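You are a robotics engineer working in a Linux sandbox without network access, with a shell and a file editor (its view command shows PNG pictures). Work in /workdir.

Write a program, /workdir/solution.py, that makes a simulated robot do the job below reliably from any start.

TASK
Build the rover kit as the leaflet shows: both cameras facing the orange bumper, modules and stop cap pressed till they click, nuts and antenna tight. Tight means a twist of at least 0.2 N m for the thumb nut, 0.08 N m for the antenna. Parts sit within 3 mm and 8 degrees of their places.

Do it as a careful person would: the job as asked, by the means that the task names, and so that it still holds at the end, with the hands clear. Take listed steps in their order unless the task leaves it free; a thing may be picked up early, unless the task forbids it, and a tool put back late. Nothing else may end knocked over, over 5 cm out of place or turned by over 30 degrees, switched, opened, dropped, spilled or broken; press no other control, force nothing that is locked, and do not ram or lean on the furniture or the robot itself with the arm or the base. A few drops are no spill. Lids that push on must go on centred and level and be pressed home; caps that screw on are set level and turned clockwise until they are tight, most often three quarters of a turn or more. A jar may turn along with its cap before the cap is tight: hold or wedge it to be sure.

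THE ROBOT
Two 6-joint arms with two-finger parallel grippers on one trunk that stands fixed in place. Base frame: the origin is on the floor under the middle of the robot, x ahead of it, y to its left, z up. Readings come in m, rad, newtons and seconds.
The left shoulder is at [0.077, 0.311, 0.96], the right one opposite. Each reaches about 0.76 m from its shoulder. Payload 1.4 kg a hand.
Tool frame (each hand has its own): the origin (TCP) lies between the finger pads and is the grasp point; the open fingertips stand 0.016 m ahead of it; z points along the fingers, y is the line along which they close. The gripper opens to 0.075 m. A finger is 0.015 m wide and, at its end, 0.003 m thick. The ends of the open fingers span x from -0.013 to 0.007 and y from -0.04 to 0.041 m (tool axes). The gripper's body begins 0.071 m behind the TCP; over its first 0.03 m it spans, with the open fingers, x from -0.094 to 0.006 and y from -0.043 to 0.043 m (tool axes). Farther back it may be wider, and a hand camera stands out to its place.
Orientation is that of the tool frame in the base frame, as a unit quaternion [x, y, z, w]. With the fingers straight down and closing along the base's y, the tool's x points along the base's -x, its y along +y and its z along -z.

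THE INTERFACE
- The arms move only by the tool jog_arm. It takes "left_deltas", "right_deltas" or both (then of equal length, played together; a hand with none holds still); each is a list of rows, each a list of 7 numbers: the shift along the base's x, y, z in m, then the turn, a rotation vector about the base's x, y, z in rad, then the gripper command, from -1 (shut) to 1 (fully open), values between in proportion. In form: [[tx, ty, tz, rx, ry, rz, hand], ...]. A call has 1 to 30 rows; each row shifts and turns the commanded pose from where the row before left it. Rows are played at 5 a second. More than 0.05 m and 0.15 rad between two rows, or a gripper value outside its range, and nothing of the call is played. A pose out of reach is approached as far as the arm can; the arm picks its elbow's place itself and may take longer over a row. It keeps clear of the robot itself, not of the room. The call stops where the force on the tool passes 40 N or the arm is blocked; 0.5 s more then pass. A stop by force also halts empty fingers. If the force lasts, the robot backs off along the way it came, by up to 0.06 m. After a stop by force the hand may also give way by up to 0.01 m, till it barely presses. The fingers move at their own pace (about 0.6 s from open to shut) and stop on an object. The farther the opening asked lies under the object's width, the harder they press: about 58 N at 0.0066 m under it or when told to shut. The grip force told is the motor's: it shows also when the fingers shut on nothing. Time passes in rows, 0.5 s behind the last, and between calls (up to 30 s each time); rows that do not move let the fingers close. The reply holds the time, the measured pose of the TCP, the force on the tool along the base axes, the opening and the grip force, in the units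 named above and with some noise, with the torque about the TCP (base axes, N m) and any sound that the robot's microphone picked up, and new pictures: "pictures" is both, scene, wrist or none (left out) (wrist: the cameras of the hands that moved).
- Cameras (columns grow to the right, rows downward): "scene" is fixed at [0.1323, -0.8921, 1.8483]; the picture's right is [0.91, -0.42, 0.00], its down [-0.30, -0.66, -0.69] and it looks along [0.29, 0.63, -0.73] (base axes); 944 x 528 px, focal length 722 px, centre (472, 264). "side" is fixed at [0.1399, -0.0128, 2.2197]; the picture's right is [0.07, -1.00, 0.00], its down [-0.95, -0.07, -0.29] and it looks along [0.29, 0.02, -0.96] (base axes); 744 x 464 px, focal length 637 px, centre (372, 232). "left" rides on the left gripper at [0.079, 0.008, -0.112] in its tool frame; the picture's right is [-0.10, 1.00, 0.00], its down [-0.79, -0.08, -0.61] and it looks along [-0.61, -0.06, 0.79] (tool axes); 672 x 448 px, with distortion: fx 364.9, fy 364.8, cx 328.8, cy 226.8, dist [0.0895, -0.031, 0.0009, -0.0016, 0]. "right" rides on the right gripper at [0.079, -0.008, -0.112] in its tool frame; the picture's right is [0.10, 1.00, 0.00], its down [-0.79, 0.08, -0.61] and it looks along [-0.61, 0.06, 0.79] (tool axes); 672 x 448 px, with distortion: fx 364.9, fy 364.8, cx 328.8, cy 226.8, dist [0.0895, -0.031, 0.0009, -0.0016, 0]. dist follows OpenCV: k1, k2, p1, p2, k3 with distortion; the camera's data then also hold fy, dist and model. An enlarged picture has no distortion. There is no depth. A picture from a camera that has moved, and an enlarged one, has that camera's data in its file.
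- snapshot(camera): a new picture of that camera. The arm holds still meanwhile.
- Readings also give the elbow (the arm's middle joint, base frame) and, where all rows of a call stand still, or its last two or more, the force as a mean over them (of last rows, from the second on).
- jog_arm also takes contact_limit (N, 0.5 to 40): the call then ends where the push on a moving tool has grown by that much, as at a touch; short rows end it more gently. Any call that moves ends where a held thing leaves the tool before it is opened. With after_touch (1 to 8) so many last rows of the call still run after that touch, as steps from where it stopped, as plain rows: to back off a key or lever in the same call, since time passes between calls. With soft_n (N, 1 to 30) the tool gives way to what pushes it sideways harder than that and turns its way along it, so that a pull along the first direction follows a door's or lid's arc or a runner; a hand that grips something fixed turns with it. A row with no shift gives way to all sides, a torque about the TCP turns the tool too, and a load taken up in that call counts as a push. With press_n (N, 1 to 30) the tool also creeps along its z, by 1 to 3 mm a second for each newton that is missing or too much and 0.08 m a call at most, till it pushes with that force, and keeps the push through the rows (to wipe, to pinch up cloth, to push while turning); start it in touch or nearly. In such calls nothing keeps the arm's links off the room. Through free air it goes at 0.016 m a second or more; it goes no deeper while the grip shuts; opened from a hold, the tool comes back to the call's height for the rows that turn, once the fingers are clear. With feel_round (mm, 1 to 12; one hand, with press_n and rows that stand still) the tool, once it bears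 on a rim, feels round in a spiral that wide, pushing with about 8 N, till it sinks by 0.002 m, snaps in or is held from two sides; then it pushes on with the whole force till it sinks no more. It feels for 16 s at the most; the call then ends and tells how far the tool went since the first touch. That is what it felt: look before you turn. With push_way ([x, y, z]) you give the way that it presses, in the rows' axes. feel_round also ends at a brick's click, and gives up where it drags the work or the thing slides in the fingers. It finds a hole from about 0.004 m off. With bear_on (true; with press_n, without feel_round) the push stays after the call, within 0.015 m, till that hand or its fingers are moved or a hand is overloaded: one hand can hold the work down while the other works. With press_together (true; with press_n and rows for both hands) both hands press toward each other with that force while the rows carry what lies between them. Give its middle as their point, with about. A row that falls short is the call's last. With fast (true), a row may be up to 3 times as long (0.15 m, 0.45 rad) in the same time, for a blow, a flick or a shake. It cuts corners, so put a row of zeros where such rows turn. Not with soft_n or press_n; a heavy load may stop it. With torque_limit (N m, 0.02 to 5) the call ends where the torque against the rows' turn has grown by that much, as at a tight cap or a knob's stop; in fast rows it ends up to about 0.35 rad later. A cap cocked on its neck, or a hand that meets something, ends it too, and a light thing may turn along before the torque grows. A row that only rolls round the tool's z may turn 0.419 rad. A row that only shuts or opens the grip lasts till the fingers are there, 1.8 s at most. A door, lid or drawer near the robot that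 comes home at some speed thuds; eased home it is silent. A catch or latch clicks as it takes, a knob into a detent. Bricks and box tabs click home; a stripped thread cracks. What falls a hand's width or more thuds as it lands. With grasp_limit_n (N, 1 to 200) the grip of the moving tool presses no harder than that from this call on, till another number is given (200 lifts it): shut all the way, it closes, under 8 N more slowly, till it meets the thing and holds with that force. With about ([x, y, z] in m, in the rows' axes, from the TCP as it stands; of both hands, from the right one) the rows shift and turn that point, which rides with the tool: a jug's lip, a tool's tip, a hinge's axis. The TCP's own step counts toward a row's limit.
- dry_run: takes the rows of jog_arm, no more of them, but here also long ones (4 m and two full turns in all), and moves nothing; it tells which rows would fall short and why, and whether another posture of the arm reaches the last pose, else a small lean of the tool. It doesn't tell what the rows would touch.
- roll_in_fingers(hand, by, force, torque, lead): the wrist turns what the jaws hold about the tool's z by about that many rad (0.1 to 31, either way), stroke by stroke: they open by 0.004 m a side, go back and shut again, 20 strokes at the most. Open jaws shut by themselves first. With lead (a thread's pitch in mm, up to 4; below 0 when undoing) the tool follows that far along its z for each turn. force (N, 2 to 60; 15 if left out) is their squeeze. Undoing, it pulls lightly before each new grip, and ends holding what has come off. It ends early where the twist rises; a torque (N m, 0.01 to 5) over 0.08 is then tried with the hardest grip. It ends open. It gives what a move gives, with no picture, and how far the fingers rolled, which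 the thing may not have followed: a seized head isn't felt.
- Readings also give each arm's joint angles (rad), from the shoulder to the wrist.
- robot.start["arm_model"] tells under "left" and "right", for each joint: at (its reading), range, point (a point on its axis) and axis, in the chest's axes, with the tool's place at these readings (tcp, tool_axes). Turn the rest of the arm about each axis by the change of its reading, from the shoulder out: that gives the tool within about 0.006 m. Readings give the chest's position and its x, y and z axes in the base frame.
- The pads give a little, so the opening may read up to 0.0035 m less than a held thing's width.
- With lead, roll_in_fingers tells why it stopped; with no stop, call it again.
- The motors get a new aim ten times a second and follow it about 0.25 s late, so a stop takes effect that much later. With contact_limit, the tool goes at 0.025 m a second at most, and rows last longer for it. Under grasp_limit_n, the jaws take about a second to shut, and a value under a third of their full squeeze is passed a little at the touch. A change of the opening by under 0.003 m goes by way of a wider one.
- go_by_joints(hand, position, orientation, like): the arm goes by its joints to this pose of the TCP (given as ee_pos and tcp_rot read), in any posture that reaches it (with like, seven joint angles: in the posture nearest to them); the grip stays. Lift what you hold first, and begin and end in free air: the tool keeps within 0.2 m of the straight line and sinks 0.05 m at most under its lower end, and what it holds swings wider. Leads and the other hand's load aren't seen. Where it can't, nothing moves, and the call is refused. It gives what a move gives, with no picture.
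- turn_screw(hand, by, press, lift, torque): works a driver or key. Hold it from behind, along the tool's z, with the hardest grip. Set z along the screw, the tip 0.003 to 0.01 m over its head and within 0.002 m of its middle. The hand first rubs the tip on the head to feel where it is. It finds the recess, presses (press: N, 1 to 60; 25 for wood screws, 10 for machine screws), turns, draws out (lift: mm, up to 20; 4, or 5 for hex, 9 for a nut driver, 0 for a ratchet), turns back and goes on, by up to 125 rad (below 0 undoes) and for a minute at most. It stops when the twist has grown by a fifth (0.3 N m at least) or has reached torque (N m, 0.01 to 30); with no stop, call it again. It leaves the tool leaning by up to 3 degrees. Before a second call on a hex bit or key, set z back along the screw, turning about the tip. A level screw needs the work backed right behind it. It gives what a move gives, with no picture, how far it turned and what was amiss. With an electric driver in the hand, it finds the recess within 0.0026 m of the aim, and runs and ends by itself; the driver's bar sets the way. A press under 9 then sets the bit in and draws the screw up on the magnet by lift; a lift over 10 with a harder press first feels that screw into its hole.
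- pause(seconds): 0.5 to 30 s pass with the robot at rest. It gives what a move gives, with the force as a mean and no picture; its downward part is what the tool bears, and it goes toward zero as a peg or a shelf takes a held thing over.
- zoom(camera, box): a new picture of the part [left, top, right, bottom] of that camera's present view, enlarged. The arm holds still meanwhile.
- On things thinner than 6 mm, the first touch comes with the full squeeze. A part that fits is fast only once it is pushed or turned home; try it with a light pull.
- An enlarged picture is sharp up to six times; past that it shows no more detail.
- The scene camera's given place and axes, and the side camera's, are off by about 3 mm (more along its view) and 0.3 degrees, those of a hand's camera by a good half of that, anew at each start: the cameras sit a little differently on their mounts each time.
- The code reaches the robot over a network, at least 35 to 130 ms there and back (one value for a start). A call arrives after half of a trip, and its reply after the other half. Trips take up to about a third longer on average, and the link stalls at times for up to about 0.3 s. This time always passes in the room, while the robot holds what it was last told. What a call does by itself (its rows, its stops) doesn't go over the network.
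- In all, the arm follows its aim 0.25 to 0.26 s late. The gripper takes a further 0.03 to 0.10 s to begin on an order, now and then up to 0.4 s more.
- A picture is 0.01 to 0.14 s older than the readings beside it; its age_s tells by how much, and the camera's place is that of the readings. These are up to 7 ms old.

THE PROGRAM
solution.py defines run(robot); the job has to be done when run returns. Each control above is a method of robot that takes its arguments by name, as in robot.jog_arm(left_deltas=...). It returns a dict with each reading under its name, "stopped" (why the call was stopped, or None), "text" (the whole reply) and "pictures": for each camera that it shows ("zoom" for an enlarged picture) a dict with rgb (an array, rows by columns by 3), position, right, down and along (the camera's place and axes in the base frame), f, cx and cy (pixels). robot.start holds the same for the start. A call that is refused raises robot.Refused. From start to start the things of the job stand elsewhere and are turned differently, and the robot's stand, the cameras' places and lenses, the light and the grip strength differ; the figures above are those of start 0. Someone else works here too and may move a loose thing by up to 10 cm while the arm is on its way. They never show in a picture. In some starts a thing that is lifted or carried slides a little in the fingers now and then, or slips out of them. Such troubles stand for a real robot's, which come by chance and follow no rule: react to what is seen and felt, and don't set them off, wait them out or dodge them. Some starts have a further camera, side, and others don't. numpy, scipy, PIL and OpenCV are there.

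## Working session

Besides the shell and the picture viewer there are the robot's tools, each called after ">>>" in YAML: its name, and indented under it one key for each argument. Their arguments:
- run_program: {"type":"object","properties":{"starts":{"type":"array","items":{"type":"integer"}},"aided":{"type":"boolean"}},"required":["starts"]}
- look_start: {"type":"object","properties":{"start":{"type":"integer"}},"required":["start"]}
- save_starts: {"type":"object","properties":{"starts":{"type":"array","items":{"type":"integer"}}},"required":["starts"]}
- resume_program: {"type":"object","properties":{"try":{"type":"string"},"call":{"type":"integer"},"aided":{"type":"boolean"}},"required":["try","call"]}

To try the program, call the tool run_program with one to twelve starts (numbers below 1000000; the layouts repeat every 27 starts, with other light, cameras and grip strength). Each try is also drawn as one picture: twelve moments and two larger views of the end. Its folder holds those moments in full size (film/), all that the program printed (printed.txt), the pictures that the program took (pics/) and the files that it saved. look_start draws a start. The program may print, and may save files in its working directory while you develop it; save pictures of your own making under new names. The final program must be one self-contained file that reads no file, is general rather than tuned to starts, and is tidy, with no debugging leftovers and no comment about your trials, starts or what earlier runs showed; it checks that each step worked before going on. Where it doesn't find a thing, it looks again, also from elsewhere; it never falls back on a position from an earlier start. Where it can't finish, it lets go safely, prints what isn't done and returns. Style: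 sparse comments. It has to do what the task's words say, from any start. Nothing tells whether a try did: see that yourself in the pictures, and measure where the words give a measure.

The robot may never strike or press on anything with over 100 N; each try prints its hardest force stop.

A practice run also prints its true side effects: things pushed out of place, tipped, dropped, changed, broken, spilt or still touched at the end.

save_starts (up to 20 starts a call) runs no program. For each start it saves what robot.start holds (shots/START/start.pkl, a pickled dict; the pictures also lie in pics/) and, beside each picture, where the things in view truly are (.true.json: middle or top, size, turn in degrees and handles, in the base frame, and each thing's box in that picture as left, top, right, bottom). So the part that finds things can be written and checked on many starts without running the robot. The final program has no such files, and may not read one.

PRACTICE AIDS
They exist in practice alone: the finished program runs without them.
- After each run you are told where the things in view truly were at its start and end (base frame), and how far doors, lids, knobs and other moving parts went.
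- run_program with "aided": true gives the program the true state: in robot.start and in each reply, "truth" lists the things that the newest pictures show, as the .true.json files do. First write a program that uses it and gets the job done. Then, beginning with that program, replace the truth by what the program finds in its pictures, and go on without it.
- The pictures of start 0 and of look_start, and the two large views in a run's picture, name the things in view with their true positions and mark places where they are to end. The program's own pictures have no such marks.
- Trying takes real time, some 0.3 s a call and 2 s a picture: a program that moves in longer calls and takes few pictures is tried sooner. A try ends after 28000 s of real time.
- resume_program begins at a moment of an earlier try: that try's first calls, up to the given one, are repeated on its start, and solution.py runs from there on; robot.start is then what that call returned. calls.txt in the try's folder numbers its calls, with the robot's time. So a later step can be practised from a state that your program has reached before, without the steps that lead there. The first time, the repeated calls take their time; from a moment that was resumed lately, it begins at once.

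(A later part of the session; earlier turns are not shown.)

```bash
cd /workdir; ls; ls src dev runs; wc -l src/*.py dev/*.py; cat src/a_geom.py src/b_models.py
```

```text
__pycache__
dev
pics
runs
shots
solution.py
src
start0
dev:
an3.py
an5.py
base0.py
bundle.py
dv.py
e1.py
e2.py
e3.py
e4.py
e5.py
e6.py
e7.py
kin0.py
kin1.py
mk.sh
mock.py
mont.py
t1.py
t10.py
t11.py
t12.py
t13.py
t2.py
t3.py
t4.py
t5.py
t6.py
t7.py
t8.py
t9.py
tail.py
w0.py
w3.py
w7.py

runs:
001_start0
004_start0
005_start0
006_start0
006_start3
006_start7
007_start0
008_start0
009_start0
010_start0

src:
a_geom.py
b_models.py
c_vision.py
d_arm.py
e_rig.py
f_grips.py
  351 src/a_geom.py
   77 src/b_models.py
  299 src/c_vision.py
  185 src/d_arm.py
  155 src/e_rig.py
   32 src/f_grips.py
   14 dev/an3.py
   20 dev/an5.py
   51 dev/base0.py
   62 dev/bundle.py
   25 dev/dv.py
   28 dev/e1.py
   19 dev/e2.py
   27 dev/e3.py
   25 dev/e4.py
   19 dev/e5.py
   31 dev/e6.py
   44 dev/e7.py
   47 dev/kin0.py
   24 dev/kin1.py
   38 dev/mock.py
    8 dev/mont.py
   13 dev/t1.py
    8 dev/t10.py
   19 dev/t11.py
   34 dev/t12.py
    6 dev/t13.py
   27 dev/t2.py
   12 dev/t3.py
   43 dev/t4.py
   31 dev/t5.py
   21 dev/t6.py
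    8 dev/t7.py
   15 dev/t8.py
   11 dev/t9.py
   32 dev/tail.py
    1 dev/w0.py
    1 dev/w3.py
    1 dev/w7.py
 1864 total
"""Builds the rover kit: edge models are fitted to the pictures, and parts are set by sight and by feel."""
from functools import cached_property, lru_cache

import cv2
import numpy as np
from scipy.spatial import ConvexHull
from scipy.spatial.transform import Rotation

MM = 0.001
DEG = np.pi / 180
UP = np.array([0.0, 0.0, 1.0])
BENCH = 0.74


# ---------------------------------------------------------------- poses

def turn(v):
    x, y, z = v
    a = np.sqrt(x * x + y * y + z * z)
    K = np.array([[0, -z, y], [z, 0, -x], [-y, x, 0]])
    if a < 1e-9:
        return np.eye(3) + K
    return np.eye(3) + np.sin(a) / a * K + (1 - np.cos(a)) / a ** 2 * K @ K


def rotvec(R):
    return Rotation.from_matrix(R).as_rotvec()


def pose(p=(0, 0, 0), R=None):
    T = np.eye(4)
    T[:3, 3] = p
    if R is not None:
        T[:3, :3] = R
    return T


def flat(x, y, z, yaw=0.0):
    return pose((x, y, z), turn((0, 0, yaw)))


def inv(T):
    return pose(-T[:3, :3].T @ T[:3, 3], T[:3, :3].T)


def twist(d):
    return pose(d[:3], turn(d[3:]))


def untwist(T):
    return np.r_[T[:3, 3], rotvec(T[:3, :3])]


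def apply(T, P):
    return np.asarray(P) @ T[:3, :3].T + T[:3, 3]


def shifted(T, d):
    return pose(T[:3, 3] + d, T[:3, :3])


def swung(T, centre, v):
    """T turned by the rotation vector v about a point."""
    return pose(centre, turn(v)) @ pose(-np.asarray(centre)) @ T


def between(A, B, s):
    return pose(A[:3, 3] + s * (B[:3, 3] - A[:3, 3]), turn(s * rotvec(B[:3, :3] @ A[:3, :3].T)) @ A[:3, :3])


def yaw_of(T):
    return np.arctan2(T[1, 0] - T[0, 1], T[0, 0] + T[1, 1])


def lean_of(T):
    return np.arccos(np.clip(T[2, 2], -1, 1))


def wrap(a, period=2 * np.pi):
    return (a + period / 2) % period - period / 2


def unit(v):
    return v / np.maximum(np.linalg.norm(v, axis=-1, keepdims=True), 1e-12)


def spread(side, up, lean, yaw):
    """Standard deviations of a pose, from mm and degrees."""
    return np.array([side * MM, side * MM, up * MM, lean * DEG, lean * DEG, yaw * DEG])


def adjoint(T):
    A = np.zeros((6, 6))
    A[:3, :3] = A[3:, 3:] = T[:3, :3]
    A[:3, 3:] = np.cross(T[:3, 3], T[:3, :3].T).T
    return A


class Frame:
    def __init__(self, local=None, parent=None):
        self.local = np.eye(4) if local is None else local
        self.parent = parent
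        self.gain = np.eye(6)

    @property
    def T(self):
        return self.local if self.parent is None else self.parent.T @ self.local

    def chain(self):
        return [self] + (self.parent.chain() if self.parent else [])

    def put(self, T):
        self.local = T if self.parent is None else inv(self.parent.T) @ T

    def nudge(self, d):
        self.local = self.local @ twist(d)


class Body(Frame):
    def __init__(self, name, model, local=None, parent=None):
        super().__init__(local, parent)
        self.name, self.model = name, model


class Belief:
    """One joint Gaussian over the errors of all frames: cameras, arms and parts."""

    def __init__(self):
        self.frames, self.P = [], np.zeros((0, 0))

    def at(self, frame):
        if frame not in self.frames:
            self.frames.append(frame)
            self.P = np.pad(self.P, (0, 6))
        i = 6 * self.frames.index(frame)
        return slice(i, i + 6)

    def loosen(self, frame, sigma, keep=1.0, axes=None):
        s = self.at(frame)
        self.P[s] *= keep
        self.P[:, s] *= keep
        A = np.diag(sigma) if axes is None else adjoint(inv(frame.T) @ axes) * sigma
        self.P[s, s] += A @ A.T

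    def relative(self, frame, other):
        """Maps the errors of all frames to that of one frame as seen from another."""
        A, back = np.zeros((6, len(self.P))), inv(frame.T)
        for sign, end in ((1, frame), (-1, other)):
            for f in end.chain() if end else []:
                if f in self.frames:
                    A[:, self.at(f)] += sign * adjoint(back @ f.T) @ f.gain
        return A

    def doubt(self, frame, other):
        A = self.relative(frame, other)
        return np.sqrt(np.maximum(np.diag(A @ self.P @ A.T), 0))

    def attach(self, frame, parent):
        s, A, T = self.at(frame), self.relative(frame, parent), frame.T
        self.P[s] = A @ self.P
        self.P[:, s] = self.P @ A.T
        frame.parent = parent
        frame.put(T)

    def nudge(self, step):
        for frame, d in zip(self.frames, step.reshape(-1, 6)):
            frame.nudge(d)

    def know(self, frame, local, sigma):
        """Takes in that the frame has this place on its parent, within sigma along its own axes."""
        s = self.at(frame)
        K = self.P[:, s] @ np.linalg.inv(self.P[s, s] + np.diag(sigma ** 2))
        self.nudge(K @ untwist(inv(frame.local) @ local))
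        self.P = self.P - K @ self.P[s]
        self.P = (self.P + self.P.T) / 2

    def save(self):
        return self.P.copy(), [(f, dict(vars(f))) for f in self.frames]

    def restore(self, saved):
        self.P, self.frames = saved[0].copy(), [f for f, _ in saved[1]]
        for f, state in saved[1]:
            vars(f).update(state)


# ---------------------------------------------------------------- models (given in mm)

class Solid:
    def __init__(self, corners, colour):
        self.corners = np.asarray(corners, float) * MM
        hull = ConvexHull(self.corners)
        self.planes = hull.equations[np.unique(hull.equations.round(6), axis=0, return_index=True)[1]]
        self.rims = [np.delete(face, k) for i, face in enumerate(hull.simplices) for k, j in enumerate(hull.neighbors[i])
                     if i < j and hull.equations[i, :3] @ hull.equations[j, :3] < 0.9999]
        self.middle = (self.corners.min(0) + self.corners.max(0)) / 2
        self.radius = np.linalg.norm(self.corners - self.middle, axis=1).max()
        self.tone = np.full(3, np.nan) if colour is None else tone_of(np.array(colour, np.float32))


def tone_of(rgb):
    return np.log(rgb.astype(np.float32) + 14)


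class Model:
    """Convex solids that hide things, with the edges that a camera may see."""

    def __init__(self):
        self.solids, self.cones = [], []
        self.points, self.ways = np.zeros((0, 3)), np.zeros((0, 3))

    def hull(self, corners, colour):
        self.solids.append(Solid(corners, colour))
        self.corners = np.vstack([s.corners for s in self.solids])
        self.middle = (self.corners.min(0) + self.corners.max(0)) / 2
        self.radius = np.linalg.norm(self.corners - self.middle, axis=1).max()
        return self

    @cached_property
    def skin(self):
        """Points along the edges of the solids."""
        lines = [s.corners[pair] for s in self.solids for pair in s.rims]
        points = np.vstack([np.linspace(a, b, int(np.linalg.norm(b - a) / (3.5 * MM)) + 2) for a, b in lines])
        return points[np.unique(np.round(points / (2.5 * MM)), axis=0, return_index=True)[1]]

    def distance(self, points, most):
        points = points[np.all((points > self.corners.min(0) - most) & (points < self.corners.max(0) + most), 1)]
        for s in self.solids if len(points) else []:
            near = points[((points - s.middle) ** 2).sum(1) < (s.radius + max(most, 0)) ** 2]
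            if len(near):
                most = min(most, (near @ s.planes[:, :3].T + s.planes[:, 3]).max(1).min())
        return most

    def edge(self, points, ways):
        self.points = np.vstack([self.points, points * MM])
        self.ways = np.vstack([self.ways, unit(ways)])

    def line(self, a, b):
        a, b = np.array(a, float), np.array(b, float)
        n = max(1, int(np.linalg.norm(b - a) / 2 - 0.3))
        self.edge(a + (np.arange(n)[:, None] + 1) / (n + 1) * (b - a), np.tile(b - a, (n, 1)))

    def loop(self, corners):
        for a, b in zip(corners, corners[1:] + corners[:1]):
            self.line(a, b)

    def arc(self, x, y, z, r, start=0, end=360):
        n = max(16, int(r * (end - start) * DEG / 2))
        a = (start + (np.arange(n) + 0.5) / n * (end - start)) * DEG
        c, s = np.cos(a), np.sin(a)
        self.edge(np.c_[x + r * c, y + r * s, z + 0 * a], np.c_[-s, c, 0 * a])

    def lens(self, x, y, z, r):
        a = np.linspace(0, 2 * np.pi, max(16, int(np.pi * r)), endpoint=False)
        self.edge(np.c_[x + r * np.cos(a), y + 0 * a, z + r * np.sin(a)], np.c_[-np.sin(a), 0 * a, np.cos(a)])

    def prism(self, outline, low, high, colour, edges='lhs'):
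        for mark, z in (('l', low), ('h', high)):
            if mark in edges:
                self.loop([(x, y, z) for x, y in outline])
        if 's' in edges:
            for x, y in outline:
                self.line((x, y, low), (x, y, high))
        return self.hull([(x, y, z) for x, y in outline for z in (low, high)], colour)

    def box(self, x, y, long, wide, low, high, colour, edges='lhs'):
        return self.prism(oblong(x, y, long, wide), low, high, colour, edges)

    def tray(self, x, y, long, wide, wall, low, high, colour):
        for s in (-1, 1):
            self.box(x + s * (long - wall) / 2, y, wall, wide, low, high, colour, '')
            self.box(x, y + s * (wide - wall) / 2, long, wall, low, high, colour, '')
        for less in (0, 2 * wall):
            for z in (low, high):
                self.loop([(a, b, z) for a, b in oblong(x, y, long - less, wide - less)])
        for a, b in oblong(x, y, long, wide):
            self.line((a, b, low), (a, b, high))
        return self

    def drum(self, x, y, r, low, high, colour, edges='lhs', top=None):
        top = r if top is None else top
        a = np.arange(0, 2 * np.pi, np.pi / (24 if r > 40 else 10))
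        for mark, z, radius in (('l', low, r), ('h', high, top)):
            if mark in edges:
                self.arc(x, y, z, radius)
        if 's' in edges:
            self.cones.append(np.array([x, y, r, top, low, high]) * MM)
        return self.hull(np.vstack([np.c_[x + k * np.cos(a), y + k * np.sin(a), z + 0 * a]
                                    for k, z in ((r, low), (top, high))]), colour)

    def outline(self, eye):
        """Edge points and directions, with the silhouettes of round solids as seen from eye."""
        points, ways = [self.points], [self.ways]
        for x, y, r, top, low, high in self.cones:
            n = max(1, int((high - low) / (2 * MM) - 0.3))
            s = (np.arange(n) + 1) / (n + 1)
            at_eye = r + (top - r) * (eye[2] - low) / (high - low)
            c = at_eye / max(np.hypot(eye[0] - x, eye[1] - y), 1e-9)
            if abs(c) < 1:
                for side in (-1, 1):
                    a = np.arctan2(eye[1] - y, eye[0] - x) + side * np.arccos(c)
                    A = np.array([x + r * np.cos(a), y + r * np.sin(a), low])
                    B = np.array([x + top * np.cos(a), y + top * np.sin(a), high])
                    points.append(A + s[:, None] * (B - A))
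                    ways.append(np.tile(unit(B - A), (n, 1)))
        return np.vstack(points), np.vstack(ways)


def oblong(x, y, long, wide):
    return [(x + a * long / 2, y + b * wide / 2) for a, b in ((-1, -1), (1, -1), (1, 1), (-1, 1))]


def cast(bodies, eye, rays, inset=0.0):
    """Distance to the first solid along each ray, its tone and its number (-1: none)."""
    depth = np.full(len(rays), np.inf)
    tone = np.full((len(rays), 3), np.nan)
    which = np.full(len(rays), -1)
    for b, body in enumerate(bodies):
        T = body.T
        o, local = (eye - T[:3, 3]) @ T[:3, :3], rays @ T[:3, :3]
        m = body.model.middle - o
        if not np.any(m @ m - (local @ m) ** 2 < body.model.radius ** 2):
            continue
        for s, solid in enumerate(body.model.solids):
            m = solid.middle - o
            k = np.flatnonzero(m @ m - (local @ m) ** 2 < solid.radius ** 2)
            if not len(k):
                continue
            rate = local[k] @ solid.planes[:, :3].T
            rate[np.abs(rate) < 1e-12] = 1e-12
            t = -(solid.planes[:, :3] @ o + solid.planes[:, 3] + inset) / rate
            enter, leave = np.where(rate < 0, t, -np.inf).max(1), np.where(rate > 0, t, np.inf).min(1)
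            hit = (enter < leave) & (enter > 0) & (enter < depth[k])
            k = k[hit]
            depth[k], tone[k], which[k] = enter[hit], solid.tone, 100 * b + s
    return depth, tone, which


def clearance(movers, others, most=0.02):
    """The least distance between two sets of bodies, up to most."""
    others = [(b.model, b.T) for b in others]
    for body in movers:
        a, back = body.model, inv(body.T)
        for b, T in others:
            T = back @ T
            if np.linalg.norm(apply(T, b.middle) - a.middle) < a.radius + b.radius + most:
                most = b.distance(apply(inv(T), a.skin), most)
                if b.radius < 0.25:
                    most = a.distance(apply(T, b.skin), most)
    return most


BLACK, SLATE, WOOD, GREEN = (44, 46, 42), (81, 86, 81), (166, 140, 87), (140, 155, 125)
BRASS, ORANGE, BLUE, RED = (135, 105, 28), (175, 95, 30), (38, 68, 125), (155, 47, 38)
YELLOW, LEAF, WHITE, FINGER = (185, 160, 33), (52, 110, 63), (185, 190, 172), (52, 53, 47)
SILVER = (150, 154, 139)

POSTS = ((-74, -22), (74, -22), (0, 78))
POST_TOP = 160


def base_model():
    m = Model().drum(0, 0, 97.5, 16.4, 48.3, BLACK).tray(0, -35, 77, 45.4, 2.9, 48.3, 58.5, BLACK)
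    m.box(0, 30, 31.3, 7.4, 48.3, 56.2, BLACK)
    rim = [(100.5 * np.cos(a), 100.5 * np.sin(a)) for a in np.linspace(-152, -28, 13) * DEG]
    m.prism(rim, 20.1, 40.5, ORANGE, '')
    for z in (20.1, 40.5):
        m.arc(0, 0, z, 100.5, -152, -28)
    for x, y in rim[::12]:
        m.line((x, y, 20.1), (x, y, 40.5))
    for x, y in POSTS:
        m.drum(x, y, 3.93, 48.3, 144, None, 's').drum(x, y, 3.8, 144, 157.5, None, 's')
        m.drum(x, y, 3.8, 157.5, POST_TOP, None, 'h', 2.5)
    return m


def deck_model(colour):
    m = Model().prism([(99.9 * np.cos(a), 99.9 * np.sin(a)) for a in (np.arange(8) + 0.5) * np.pi / 4], 0.1, 4.7, colour, 'lh')
    for x, y in POSTS:
        m.arc(x, y, 4.7, 4.6)
    return m


def kit_models():
    ply = deck_model(WOOD).tray(0, 20, 84, 58, 2.9, 4.7, 16.7, BLACK).box(0, -63.8, 23.4, 7.6, 4.7, 11.6, BLACK)
    top = deck_model(SLATE).drum(0, -40, 13.8, 4.7, 15.7, BLACK).drum(0, 26, 6.9, 4.7, 12, BLACK)
    top.tray(-46, 40, 21.5, 21.5, 2.9, 4.7, 22.4, BLACK)
    top.drum(46, 40, 4.8, 4.7, 8.4, BRASS).drum(46, 40, 2.35, 8.4, 16, BRASS, 'hs')
    short, long = Model().drum(0, 0, 8.85, 0, 36, BLUE), Model().drum(0, 0, 8.85, 0, 50, None)
    short.arc(0, 0, 36, 4.3)
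    long.arc(0, 0, 50, 4.3)
    nut = Model().drum(0, 0, 7.75, 0, 5.6, BRASS, 'ls').drum(0, 0, 12.6, 5.6, 16, BRASS)
    nut.arc(0, 0, 16, 3.9)
    stereo = Model().box(0, 0, 87.4, 23.4, 0.3, 25.7, SILVER).box(0, -12, 82, 0.6, 3.8, 22.2, BLACK, '')
    stereo.loop([(x, -12.3, z) for x, z in oblong(0, 13, 82, 18.4)])
    for x, r in ((-29.2, 6), (0, 3.3), (29.2, 6)):
        stereo.lens(x, -12.7, 13, r)
    mast = Model().box(0, 0, 13.4, 13.4, 0, 83, None, 'ls').box(0, 0, 39.4, 21.5, 83, 100.5, WHITE)
    mast.lens(0, -11.5, 91.5, 6.5)
    antenna = Model().drum(0, 0, 8.2, 0, 10.6, BRASS).drum(0, 0, 8.2, 10.6, 34, BLACK, 's')
    antenna.drum(0, 0, 8.2, 34, 39.5, BLACK, 's', 4.9).drum(0, 0, 4.9, 39.5, 87.5, BLACK, 'hs', 3.7)
    lidar = Model().drum(0, 0, 26.7, 0, 20, BLACK).drum(0, 0, 23.8, 20, 29.7, BLACK, 's').drum(0, 0, 25.2, 29.7, 36.1, BLUE)
    return {
        'base': base_model(), 'plywood deck': ply, 'top deck': top, 'short spacer': short, 'long spacer': long,
        'nut': nut, 'stereo camera': stereo, 'mast': mast, 'antenna': antenna, 'lidar': lidar,
        'battery': Model().box(0, 0, 68, 36, 1, 25, YELLOW),
        'computer': Model().box(0, 0, 74.2, 48.2, 0.9, 25.1, LEAF),
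        'driver': Model().box(0, 0, 49.4, 33.4, 0.3, 15.5, RED).box(0, 0, 26, 22, 15.5, 25, None, ''),
        'stop cap': Model().drum(0, 0, 10.6, 0, 11.8, YELLOW, 'ls').drum(0, 0, 14.6, 11.8, 20.5, RED),
        'rack': Model().box(0, 0, 374.3, 51.6, 0, 8, WOOD).tray(161.5, 0, 20.5, 20.5, 3, 8, 22.5, WOOD),
        'bars': Model().box(-45, 0, 9, 118, 0, 16, None, '').box(45, 0, 9, 118, 0, 16, None, ''),
    }


@lru_cache(None)
def gripper_model(opening):
    m = Model()
    for s in (-1, 1):
        def at(x, y, z):
            return x, s * (opening / MM / 2 + y), z
        waist = [at(x, y, -12) for x in (7, -31) for y in (1, 7)]
        root = [at(x, y, -42) for x in (7, -60) for y in (2.3, 19.5)]
        m.hull([at(x, y, 16.5) for x in (7, -6) for y in (0, 3)] + waist, FINGER)
        m.hull(waist + root, FINGER)
        m.hull(root + [at(x, y, z) for x in (7, -94) for y in (3, 27) for z in (-54, -72)], FINGER)
    m.box(-44, 0, 102, 87, -87, -64, FINGER, '').drum(-44, 0, 29, -215, -87, FINGER, '')
    return m.box(30, 0, 100, 26, -130, -120, FINGER, '').box(91, 0, 22, 40, -139, -114, FINGER, '')
```

```bash
cd /workdir; cat src/c_vision.py
```

```text
# ---------------------------------------------------------------- pictures and fitting

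def camera_pose(pic):
    u, _, vt = np.linalg.svd(np.c_[pic['right'], pic['down'], pic['along']])
    return pose(pic['position'], u @ vt)


class View:
    """An enlarged picture (these have no distortion), and the frame of the camera that took it."""

    def __init__(self, pic, frame, gain=1.0):
        self.frame, self.f, self.rgb = frame, float(pic['f']), pic['rgb']
        self.centre = np.array([pic['cx'], pic['cy']]) - 0.5
        self.size = np.array(self.rgb.shape[1::-1])
        self.image = cv2.GaussianBlur(np.float32(self.rgb * np.float32(gain)), (0, 0), 0.6)
        self.slopes = {}

    def balance(self):
        """The gain that gives the bench its usual colour, or None if too little of it shows."""
        grid = np.stack(np.meshgrid(np.linspace(0.42, 0.8, 40), np.linspace(-0.5, 0.45, 90), [BENCH]), -1).reshape(-1, 3)
        uv, z = self.project(grid)
        uv = uv[self.inside(uv) & (z > 0.05)]
        if len(uv) < 300:
            return None
        rgb = sample(self.image, uv[None])[0]
        t = tone_of(rgb)
        green = t[:, 1] - (t[:, 0] + t[:, 2]) / 2
        bench = (green > 0.05) & (green < 0.3) & (t.mean(1) > 4.3) & (t[:, 1] - t[:, 0] > -0.06)
        return (np.array(GREEN) / np.median(rgb[bench], 0)).astype(np.float32) if bench.sum() > 150 else None

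    def project(self, X):
        c = apply(inv(self.frame.T), X)
        return self.f * c[..., :2] / np.maximum(c[..., 2:], 1e-3) + self.centre, c[..., 2]

    def rays(self, uv):
        return unit(np.c_[(uv - self.centre) / self.f, np.ones(len(uv))]) @ self.frame.T[:3, :3].T

    def inside(self, uv):
        return ((uv > 3) & (uv < self.size - 4)).all(-1)

    def slope(self, blur):
        if blur not in self.slopes:
            soft = cv2.GaussianBlur(tone_of(self.image), (0, 0), blur)
            self.slopes[blur] = [blur * 2.5 * g for g in np.gradient(soft, axis=(1, 0))]
        return self.slopes[blur]


def sample(image, uv):
    uv = uv.astype(np.float32)
    return cv2.remap(image, uv[..., 0], uv[..., 1], cv2.INTER_LINEAR, borderMode=cv2.BORDER_REPLICATE)


def hue_first(d):
    """A difference of tones with its brightness, which shading changes, played down."""
    return d - 0.55 * d.mean(-1, keepdims=True)


def strength(step, expect):
    """From 0 to 1: how well steps of tone across edges agree with the expected ones."""
    size = np.linalg.norm(step, axis=-1)
    sure = np.clip((np.linalg.norm(expect, axis=-1) - 0.15) / 0.25, 0, 1)
    agree = np.clip(0.3 + (unit(hue_first(step)) * unit(expect)).sum(-1), 0.03, 1)
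    return size ** 2 / (size ** 2 + (0.12 + 0.2 * sure) ** 2) * (0.6 * (1 - sure) + sure * agree)


class Edges:
    """The visible edge points of one body in one view."""

    def __init__(self, view, body, scene, gap=4.0):
        self.view, self.body = view, body
        T, eye = body.T, view.frame.T[:3, 3]
        P, W = body.model.outline(apply(inv(T), eye))
        X = apply(T, P)
        uv, z = view.project(X)
        along = view.project(X + MM * W @ T[:3, :3].T)[0] - uv
        scale = view.f * MM / np.maximum(z, 1e-3)
        length = np.linalg.norm(along, axis=1)
        keep = (z > 0.03) & view.inside(uv) & (length > 0.15 * scale)
        share = np.cumsum(np.where(keep, np.minimum(1, 2 * length / gap), 0))
        keep &= np.diff(np.floor(np.r_[0, share + 1e-6])) > 0
        self.points = P[keep]
        if not keep.any():
            return
        uv, scale, along = uv[keep], scale[keep], unit(along[keep])
        normal = along[:, ::-1] * (-1, 1)
        others = [b for b in scene if b is not body] + [body]
        seen = cast(others, eye, view.rays(uv), 0.25 * MM)[0] > np.linalg.norm(X[keep] - eye, axis=1) - 0.2 * MM
        self.points, uv, self.normal, self.scale = self.points[seen], uv[seen], normal[seen], scale[seen]
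        aside = self.normal * np.maximum(1.0, 0.6 * self.scale)[:, None]
        rays = view.rays(np.vstack([uv - aside, uv + aside]))
        _, tone, which = cast(others, eye, rays)
        ground = eye + rays * ((BENCH - eye[2]) / np.minimum(rays[:, 2], -1e-6))[:, None]
        tone[(which < 0) & (ground[:, 0] > 0.4) & (ground[:, 0] < 0.8)] = tone_of(np.array(GREEN))
        n = len(uv)
        self.expect = hue_first(np.nan_to_num(tone[n:] - tone[:n]))
        self.border = which[:n] != which[n:]

    def __len__(self):
        return len(self.points)

    def place(self):
        return self.view.project(apply(self.body.T, self.points))[0]

    def jacobian(self):
        """How the points move in the picture with a twist of the body: n x 2 x 6."""
        T = inv(self.view.frame.T) @ self.body.T
        c = apply(T, self.points)
        a = self.view.f / c[:, 2, None, None] * (T[:2, :3] - (c[:, :2] / c[:, 2:])[:, :, None] * T[2, :3])
        return np.concatenate([a, np.cross(self.points[:, None], a)], axis=2)

    def measure(self, reach):
        """Notes the likeliest edges within reach pixels across each point."""
        self.start = self.place()
        s = np.arange(-reach - 2, reach + 3.0)
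        line = self.start[:, None] + s[:, None] * self.normal[:, None]
        along = (self.normal[:, ::-1] * (1, -1))[:, None]
        rgb = sum(sample(self.view.image, line + k * along) for k in (-1.5, 0, 1.5)) / 3
        tone = tone_of(rgb)
        good = strength(tone[:, 2:] - tone[:, :-2], self.expect[:, None] * 0.999)[:, 1:-1]
        rise = np.linalg.norm(rgb[:, 2:] - rgb[:, :-2], axis=2)
        a, b, c = rise[:, :-2], rise[:, 1:-1], rise[:, 2:]
        good = np.where((b >= a) & (b > c) & self.view.inside(line[:, 2:-2]), good, 0)
        where = s[2:-2] + 0.5 * (a - c) / np.minimum(a - 2 * b + c, -1e-6)
        best = np.argsort(-good, axis=1)[:, :5]
        self.found, self.good = np.take_along_axis(where, best, 1), np.take_along_axis(good, best, 1)

    def match(self, slack):
        """Offsets to the measured edges, how far each is believed, and their noise."""
        noise = np.hypot(0.5, 0.25 * self.scale)
        d = self.found - ((self.place() - self.start) * self.normal).sum(1)[:, None]
        w = self.good * np.exp(-0.5 * np.minimum(d ** 2 / (noise ** 2 + slack ** 2)[:, None], 60))
        total = w.sum(1)
        return (w * d).sum(1) / (total + 1e-12), total / (total + 0.12), noise

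    def evidence(self, slack):
        """Information on the body's pose, capped for the errors that all of its edges share."""
        d, weight, noise = self.match(slack)
        J = (self.jacobian() * self.normal[:, :, None]).sum(1)
        w = 0.3 * weight / (noise ** 2 + 0.3 * slack ** 2)
        H, g = J.T @ (w[:, None] * J), J.T @ (w * d)
        middle = self.points.mean(0)
        sight = apply(inv(self.body.T), self.view.frame.T[:3, 3]) - middle
        size = np.ptp(self.points, axis=0).max() + 5 * MM
        bias = 0.06 * MM + 0.1 * MM / self.scale.mean()
        A = adjoint(pose(middle)) * np.r_[[bias] * 3, [2 * bias / size] * 3]
        depth = np.r_[sight, 0, 0, 0] * 2 * bias / size
        cap = np.linalg.inv(np.eye(6) + H @ (A @ A.T + np.outer(depth, depth)))
        return cap @ H, cap @ g

    def support(self):
        return self.match(0.6)[1]


def search(belief, edges, tries=1200):
    """Coarse alignment: draws errors in the directions that show most, and keeps to the best."""
    stride = max(1, sum(map(len, edges)) // 250)
    moves = [e.jacobian()[::stride] @ belief.relative(e.body, e.view.frame) for e in edges]
    total = sum(map(len, moves))
    J = np.concatenate(moves).reshape(2 * total, -1) / np.sqrt(total)
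    size, ways = np.linalg.eigh(J @ belief.P @ J.T)
    main = np.flatnonzero(size > 1.2 ** 2)[-7:]
    if size[-1] < 2.5 ** 2:
        return np.zeros(len(belief.P))
    basis = belief.P @ J.T @ ways[:, main] / np.sqrt(size[main])
    moves = [m @ basis for m in moves]
    rng = np.random.default_rng(0)
    draws, width = 1.3 * rng.normal(size=(min(tries, 200 * len(main)), len(main))), 1.0
    draws[0] = 0
    for _ in range(5):
        score = -0.002 * (draws ** 2).sum(1)
        for e, m in zip(edges, moves):
            normal = e.normal[::stride]
            reach = width * np.sqrt((m ** 2).sum((1, 2)).mean())
            blur = min((1.5, 2.5, 4.0, 6.0), key=lambda b: abs(b - reach / 5))
            uv = e.place()[::stride] + (draws @ m.reshape(-1, len(main)).T).reshape(len(draws), -1, 2)
            gx, gy = (sample(g, uv) for g in e.view.slope(blur))
            across = gx * normal[:, :1] + gy * normal[:, 1:]
            skew = np.abs(gx * normal[:, 1:] - gy * normal[:, :1]).sum(-1) / (np.abs(across).sum(-1) + 1e-3)
            score += (strength(across, e.expect[::stride]) / (1 + 4 * skew ** 2) * e.view.inside(uv)).sum(1) / total
        best = draws[np.argsort(-score)[:12]]
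        width *= 0.5
        n = 50 * len(main)
        draws = best[rng.integers(0, 12, n)] + rng.normal(size=(n, len(main))) * width * 0.6
        draws[:12] = best
    return basis @ best[0]


def fit(belief, views, bodies, scene, tries=1200):
    """Updates the belief so that the bodies' edges lie on those in the views; returns the edges."""
    def gather():
        return [e for e in (Edges(v, b, scene) for v in views for b in bodies) if len(e) > 5]

    edges = gather()
    if not edges:
        return []
    P, x = belief.P, search(belief, edges, tries)
    belief.nudge(x)
    for span in (8, 4):
        edges = gather() if x.any() else edges
        for e in edges:
            e.measure(span)
        maps = [belief.relative(e.body, e.view.frame) for e in edges]
        for slack in np.geomspace(span / 2.5, 0.4, 5):
            H, g = np.zeros_like(P), np.zeros(len(P))
            for e, A in zip(edges, maps):
                h, b = e.evidence(slack)
                H += A.T @ h @ A
                g += A.T @ b
            s = np.flatnonzero(np.diag(H))
            K = P[:, s] @ np.linalg.inv(np.eye(len(s)) + H[np.ix_(s, s)] @ P[np.ix_(s, s)])
            step = K @ (g + H @ x)[s] - x
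            belief.nudge(step)
            x = x + step
    P = P - K @ H[s] @ P
    belief.P = (P + P.T) / 2
    return edges


def support(edges, body=None):
    """The share of outline points that lie on an edge of the picture, and their number."""
    values = [e.support()[e.border] for e in edges if body is None or e.body is body]
    values = np.concatenate(values) if values else np.zeros(0)
    return (values.mean() if len(values) else 0.0), len(values)


class Camera:
    def __init__(self, name, pic, frame):
        self.name, self.frame, self.f = name, frame, pic['f']
        self.centre, self.size = np.array([pic['cx'], pic['cy']]), np.array(pic['rgb'].shape[1::-1])
        self.dist, self.gain = pic.get('dist', (0, 0)), None

    def box(self, point, size):
        """The part of the picture that shows a ball of this size round a point."""
        c = apply(inv(self.frame.T), point)
        xy = c[:2] / max(c[2], 0.02)
        r = min(xy @ xy, 1.5)
        half = self.size / 2 / np.clip(self.size[1] * max(c[2], 0.02) / (self.f * size), 1, 6)
        uv = np.clip(self.centre + self.f * xy * (1 + self.dist[0] * r + self.dist[1] * r * r), half, self.size - half)
        return [int(round(x)) for x in (*(uv - half), *(uv + half))]


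# ---------------------------------------------------------------- finding things on the bench

ROUND = ('short spacer', 'long spacer', 'nut', 'lidar', 'stop cap', 'antenna')
CELL = 2.5 * MM
PLAN = np.stack(np.meshgrid(np.arange(0.33, 0.88, CELL), np.arange(-0.56, 0.58, CELL), indexing='ij'), -1)

# colour, its tolerance in hue and brightness, the height, length and width (mm; no width: round) of its face, its foot
LOOKS = {
    'base': (BLACK, 0.10, 0.25, 45, 190, None, 0),
    'plywood deck': (WOOD, 0.12, 0.3, 21, 185, None, 16),
    'top deck': (SLATE, 0.07, 0.18, 21, 185, None, 16),
    'rack': (WOOD, 0.14, 0.35, 8, 380, 48, 0),
    'battery': (YELLOW, 0.25, 0.35, 26, 70, 38, 0),
    'computer': (LEAF, 0.16, 0.45, 26, 76, 50, 0),
    'driver': (RED, 0.3, 0.45, 16, 50, 34, 0),
    'stereo camera': (SILVER, 0.045, 0.45, 26, 88, 24, 0),
    'lidar': (BLUE, 0.22, 0.45, 42, 48, None, 0),
    'stop cap': (RED, 0.3, 0.45, 20, 31, None, 0),
    'nut': (BRASS, 0.25, 0.45, 16, 26, None, 0),
}


def likeness(tone, name):
    colour, hue, light = LOOKS[name][:3]
    d = tone - tone_of(np.array(colour))
    level = d.mean(-1)
    return np.exp(-0.5 * (((d - level[..., None]) ** 2).sum(-1) / hue ** 2 + (level / light) ** 2))


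def candidates(views, name, count=4):
    """Places on the bench whose colour and outline suit the thing: (score, pose), best first."""
    height, long, wide, foot = LOOKS[name][3:]
    X = np.dstack([PLAN, np.full(PLAN.shape[:2], BENCH + height * MM)])
    like = np.zeros(PLAN.shape[:2], np.float32)
    for view in views:
        uv, z = view.project(X)
        like = np.where(view.inside(uv) & (z > 0.05), likeness(tone_of(sample(view.image, uv)), name), like)
    n = int((long / 2 + 30) * MM / CELL)
    a, b = np.mgrid[-n:n + 1, -n:n + 1] * CELL / MM
    yaws = np.radians(np.arange(-180, 0, 3 if name == 'rack' else 10) if wide else [-90])
    yaws = yaws[np.abs(yaws + np.pi / 2) < 0.5] if name == 'rack' else yaws
    scores = []
    for yaw in yaws:
        u, v = a * np.cos(yaw) + b * np.sin(yaw), b * np.cos(yaw) - a * np.sin(yaw)
        out = np.maximum(np.abs(u) - long / 2, np.abs(v) - wide / 2) if wide else np.hypot(u, v) - long / 2
        inner, ring = out < 0, (out > 2) & (out < 22)
        scores.append(cv2.filter2D(like.astype(np.float32), -1, (inner / inner.sum() - ring / ring.sum()).astype(np.float32)))
    best, at = np.max(scores, 0), np.argmax(scores, 0)
    found = []
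    for _ in range(count):
        i, j = np.unravel_index(np.argmax(best), best.shape)
        if best[i, j] < 0.1:
            break
        found.append((float(best[i, j]), flat(*PLAN[i, j], BENCH + foot * MM, yaws[at[i, j]])))
        best[np.linalg.norm(PLAN - PLAN[i, j], axis=2) < min(0.75 * long, 60) * MM] = 0
    return found
```

```bash
cd /workdir; cat src/d_arm.py src/f_grips.py
```

```text
# ---------------------------------------------------------------- the arms

# With all joints at zero the upper arm stands upright and the fingers point ahead.
JOINT_STEPS = np.array([[0, 0, 0], [0.02, 0, 0], [0, 0, 0.264], [0.245, 0, 0.06], [0.0739, 0, 0], [0, 0, 0]])
JOINT_AXES = np.array([[0, 0, 1], [0, 1, 0], [0, 1, 0], [0, 1, 0], [0, 0, 1], [1, 0, 0]], float)
AHEAD = np.array([[0, 0, 1], [0, 1, 0], [-1, 0, 0]], float)
WRIST = np.array([-0.044, 0, -0.1664])
LOWEST = np.array([-1.6, -1.535, -1.25, -1.535, -1.535, -2.059])
HIGHEST = np.array([1.6, 2.059, 1.483, 1.535, 1.535, 2.059])
STIFFNESS = np.array([80, 80, 80, 10, 10, 10.0])
FRICTION = np.array([2.2, 7.5, 4.5, 3.5, 4.0, 2.5]) * 1e-3
FLEX = np.array([0, 1.0, 0.5, 4.5, 8.5, 0]) * 1e-3
PLAY = 2.1e-3
OPEN = 0.075
LIMBS = (Model().box(0, 0, 80, 90, -40, 305, FINGER, ''),
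         Model().hull([(x, y, z + h) for x, z in ((-40, 20), (275, 60)) for y in (-35, 35) for h in (-35, 35)], FINGER),
         Model().box(38, 0, 135, 70, -30, 75, FINGER, ''))


def aim(heading, tilt, roll=0.0):
    """Tool orientation: fingers tilted from straight down toward a heading, then rolled."""
    return turn((0, 0, heading)) @ turn((0, np.pi / 2 - tilt, 0)) @ AHEAD @ turn((0, 0, roll))


def links(q):
    """The frame of each link at its joint, from the arm's root."""
    T, frames = np.eye(4), []
    for step, axis, angle in zip(JOINT_STEPS, JOINT_AXES, q):
        T = T @ pose(step, turn(axis * angle))
        frames.append(T)
    return np.array(frames)


def forward(q):
    """The tool's pose, and each joint's point and axis."""
    frames = links(q)
    return frames[-1] @ pose(-AHEAD @ WRIST, AHEAD), frames[:, :3, 3], np.einsum('nij,nj->ni', frames[:, :3, :3], JOINT_AXES)


def jacobian(q):
    T, points, axes = forward(q)
    return np.vstack([np.cross(axes, T[:3, 3] - points).T, axes.T])


def inverse(T):
    """Joint angles with the elbow up, and the least room that any joint has left (below 0: out of reach)."""
    w = apply(T, WRIST)
    heading = np.arctan2(w[1], w[0])
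    R = turn((0, 0, -heading)) @ T[:3, :3] @ AHEAD.T
    pitch, side = np.arctan2(-R[2, 0], R[0, 0]), np.arcsin(np.clip(R[1, 0], -1, 1))
    pitch += 2 * np.pi * (pitch < -np.pi / 2)
    r, z = np.hypot(w[0], w[1]) - 0.02 - 0.0739 * np.cos(pitch), w[2] + 0.0739 * np.sin(pitch)
    upper, fore = 0.264, np.hypot(0.245, 0.06)
    c = (r * r + z * z - upper ** 2 - fore ** 2) / (2 * upper * fore)
    bend = np.arccos(np.clip(c, -1, 1))
    shoulder = np.arctan2(r, z) - np.arctan2(fore * np.sin(bend), upper + fore * np.cos(bend))
    elbow = bend - np.arctan2(0.245, 0.06)
    q = np.array([heading, shoulder, elbow, pitch - shoulder - elbow, side, np.arctan2(-R[1, 2], R[1, 1])])
    return q, min((q - LOWEST).min(), (HIGHEST - q).min()) - 5 * max(c - 1, 0)


def sag(q):
    T, points, axes = forward(q)
    return FLEX * (np.cross(apply(T, (-0.035, 0, -0.1)) - points, -7.85 * UP) * axes).sum(1)


def gap(A, B):
    """The shift and the rotation vector, in base axes, that lead from one pose to another."""
    return np.r_[B[:3, 3] - A[:3, 3], rotvec(B[:3, :3] @ A[:3, :3].T)]


def steps(A, B, step, angle=0.12):
    d = gap(A, B)
    n = int(max(1, np.ceil(np.linalg.norm(d[:3]) / step), np.ceil(np.linalg.norm(d[3:]) / angle)))
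    return [between(A, B, (i + 1) / n) for i in range(n)]


class Flange(Frame):
    """The tool's place by the joints; its errors are the joints' offsets."""

    def __init__(self, root):
        super().__init__(parent=root)
        self.offsets = np.zeros(6)

    def bend(self, angles):
        self.angles = angles
        self.local = forward(angles + self.offsets)[0]
        self.gain = adjoint(pose(R=self.local[:3, :3].T)) @ jacobian(angles + self.offsets)

    def nudge(self, d):
        self.offsets = self.offsets + d
        self.bend(self.angles)


class Hand:
    def __init__(self, side, start, belief):
        self.side, self.belief, self.sign = side, belief, 1 if side == 'left' else -1
        self.origin = pose(np.array(start['chest position']) + (0.06, 0.3 * self.sign, 0))
        self.root = Frame(self.origin.copy())
        self.flange = Flange(self.root)
        self.tool = Body('gripper', None, parent=self.flange)
        self.q, self.play, self.held = None, 0.0, None
        self.note(start)
        self.mount = inv(self.origin @ forward(self.q)[0]) @ camera_pose(start['pictures'][side])
        self.camera = Frame(self.mount.copy(), self.tool)
        self.order, self.droop, self.grip = self.q.copy(), np.zeros(6), OPEN
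        belief.loosen(self.root, np.array([4, 4, 1.5, 4, 10, 3]) * 1e-3)
        belief.loosen(self.flange, np.array([8, 8, 12, 25, 20, 80]) * 1e-3)
        belief.loosen(self.camera, spread(1.5, 1.5, 0.18, 0.18))
        belief.loosen(self.tool, spread(0.4, 0.4, 0.12, 0.12))

    @property
    def T(self):
        return self.tool.T

    def note(self, reply):
        """Takes in the readings; the pose refines the coarser joint angles."""
        def read(name):
            return np.array(reply[f'{self.side}_{name}'])

        q = read('joint angles')[[0, 1, 3, 4, 5, 6]] - (0, 0, np.pi / 2, 0, np.pi / 2, 0)
        q *= (-self.sign, 1, 1, 1, self.sign, -self.sign)
        weight = np.array([5, 5, 5, 0.4, 0.4, 0.4])
        J = weight[:, None] * jacobian(q)
        d = gap(self.origin @ forward(q)[0], pose(read('ee_pos'), Rotation.from_quat(read('tcp_rot')).as_matrix()))
        self.moved(q + np.linalg.solve(J.T @ J + np.eye(6), J.T @ (weight * d)))
        self.width = float(read('grip_width'))
        self.tool.model = gripper_model(round(self.width, 3))

    def moved(self, q):
        if self.q is not None:
            self.play = np.clip(self.play - (q - self.q)[0], -PLAY, PLAY)
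            way = np.abs(q - self.q).max()
            if way > 0.003:
                keep = np.exp(-way / 0.6)
                self.tool.local = twist(keep * untwist(self.tool.local))
                self.belief.loosen(self.tool, np.sqrt(1 - keep ** 2) * spread(0.5, 0.5, 0.12, 0.12), keep)
                self.belief.loosen(self.tool, np.r_[np.zeros(5), 0.3 * PLAY], axes=self.origin)
        self.q = q
        self.flange.bend(q + sag(q) + (self.play, 0, 0, 0, 0, 0))

    def joints(self, T):
        """The joint angles that truly put the tool there, and the room left to their limits."""
        q = inverse(inv(self.root.T) @ T @ inv(self.tool.local))
        angles = q[0] - self.flange.offsets
        return angles - sag(angles), q[1] - np.abs(self.flange.offsets[1:5]).max()

    def shape(self, T=None, width=None):
        """The arm and what it holds as solids: as it stands, or with the tool at T."""
        q = self.q if T is None else self.joints(T)[0]
        T = self.T if T is None else T
        bodies = [Body('gripper', gripper_model(round(self.width if width is None else width, 3)), T)]
        bodies += [Body('limb', m, self.origin @ frame) for m, frame in zip(LIMBS, links(q)[1:])]
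        return bodies + ([Body(self.held.name, self.held.model, T @ self.held.local)] if self.held else [])

    def orders(self, path, push=None):
        """Joint orders along a path, ahead of it by friction, by play and by what a push (force, torque) bends."""
        last, play = self.q + (self.play, 0, 0, 0, 0, 0), self.play
        lead = np.clip((self.order + self.droop - self.q) / FRICTION, -1, 1)
        orders = []
        for i, T in enumerate(path):
            q = self.joints(T)[0]
            lead = np.clip(lead + (q - last) / 0.001, -1, 1)
            play = np.clip(play - (q - last)[0] * PLAY / 0.001, -PLAY, PLAY)
            load = 0 if push is None else jacobian(q).T @ np.broadcast_to(push, (len(path), 6))[i] * (1 / STIFFNESS + FLEX)
            orders.append(q - self.droop + lead * FRICTION - (play, 0, 0, 0, 0, 0) + load)
            last = q
        self.lead = lead
        return orders

    def rows(self, orders):
        rows = []
        for order in orders:
            d = gap(forward(self.order)[0], forward(order)[0])
            n = int(max(1, np.ceil(np.linalg.norm(d[:3]) / 0.0495), np.ceil(np.linalg.norm(d[3:]) / 0.148)))
            rows += [[*map(float, d / n), float(np.clip(2 * self.grip / OPEN - 1, -1, 1))]] * n
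            self.order = order
        return rows

    def learn(self, before):
        """After a move through free air: how far the joints come to rest off their orders."""
        moved = np.clip(np.abs(self.q - before) / 0.01, 0, 1)
        self.droop = self.droop + 0.6 * moved * (self.q - self.order + self.lead * FRICTION - self.droop)


# ---------------------------------------------------------------- grips

TIP = np.array([7, 0, 16]) * MM

# where the fingertips go on each part (x, y, z in mm), its width there, and the tool's headings on it (None: any)
GRIPS = {
    'battery': [((0, 0, 13), 70, (90,))],
    'driver': [((0, 0, 3), 50, (90,))],
    'short spacer': [((0, 0, 18), 18, None)],
    'long spacer': [((0, 0, 26), 18, None)],
    'plywood deck': [((x, 0, 7), 3, (90,)) for x in (-40.5, 40.5)],
    'stereo camera': [((x, 0, 6), 24, (0, 180)) for x in (0, -15, 15)],
    'computer': [((x, 0, 14.5), 50, (0, 180)) for x in (0, -15, 15)],
    'top deck': [((0, -40, 7), 28, (90, 75, 105))],
    'nut': [((0, 0, 3.5), 26, None)],
    'lidar': [((0, 0, 5), 54, None)],
    'stop cap': [((0, 0, 8), 30, None)],
    'mast': [((0, 0, 85), 40, (90,)), ((0, 0, 24), 14, (90, 0, 180))],
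    'antenna': [((0, 0, 12), 16, None)],
}


def grip_pose(T, point, heading, tilt):
    """The tool's pose with the fingertips just past a point of the part; heading in base axes."""
    R = aim(heading, tilt)
    return pose(apply(T, np.array(point) * MM) + 3 * MM * np.array([np.cos(heading), np.sin(heading), 0]) - R @ TIP, R)


def opening(width):
    return min(OPEN, (width + 14) * MM)
```

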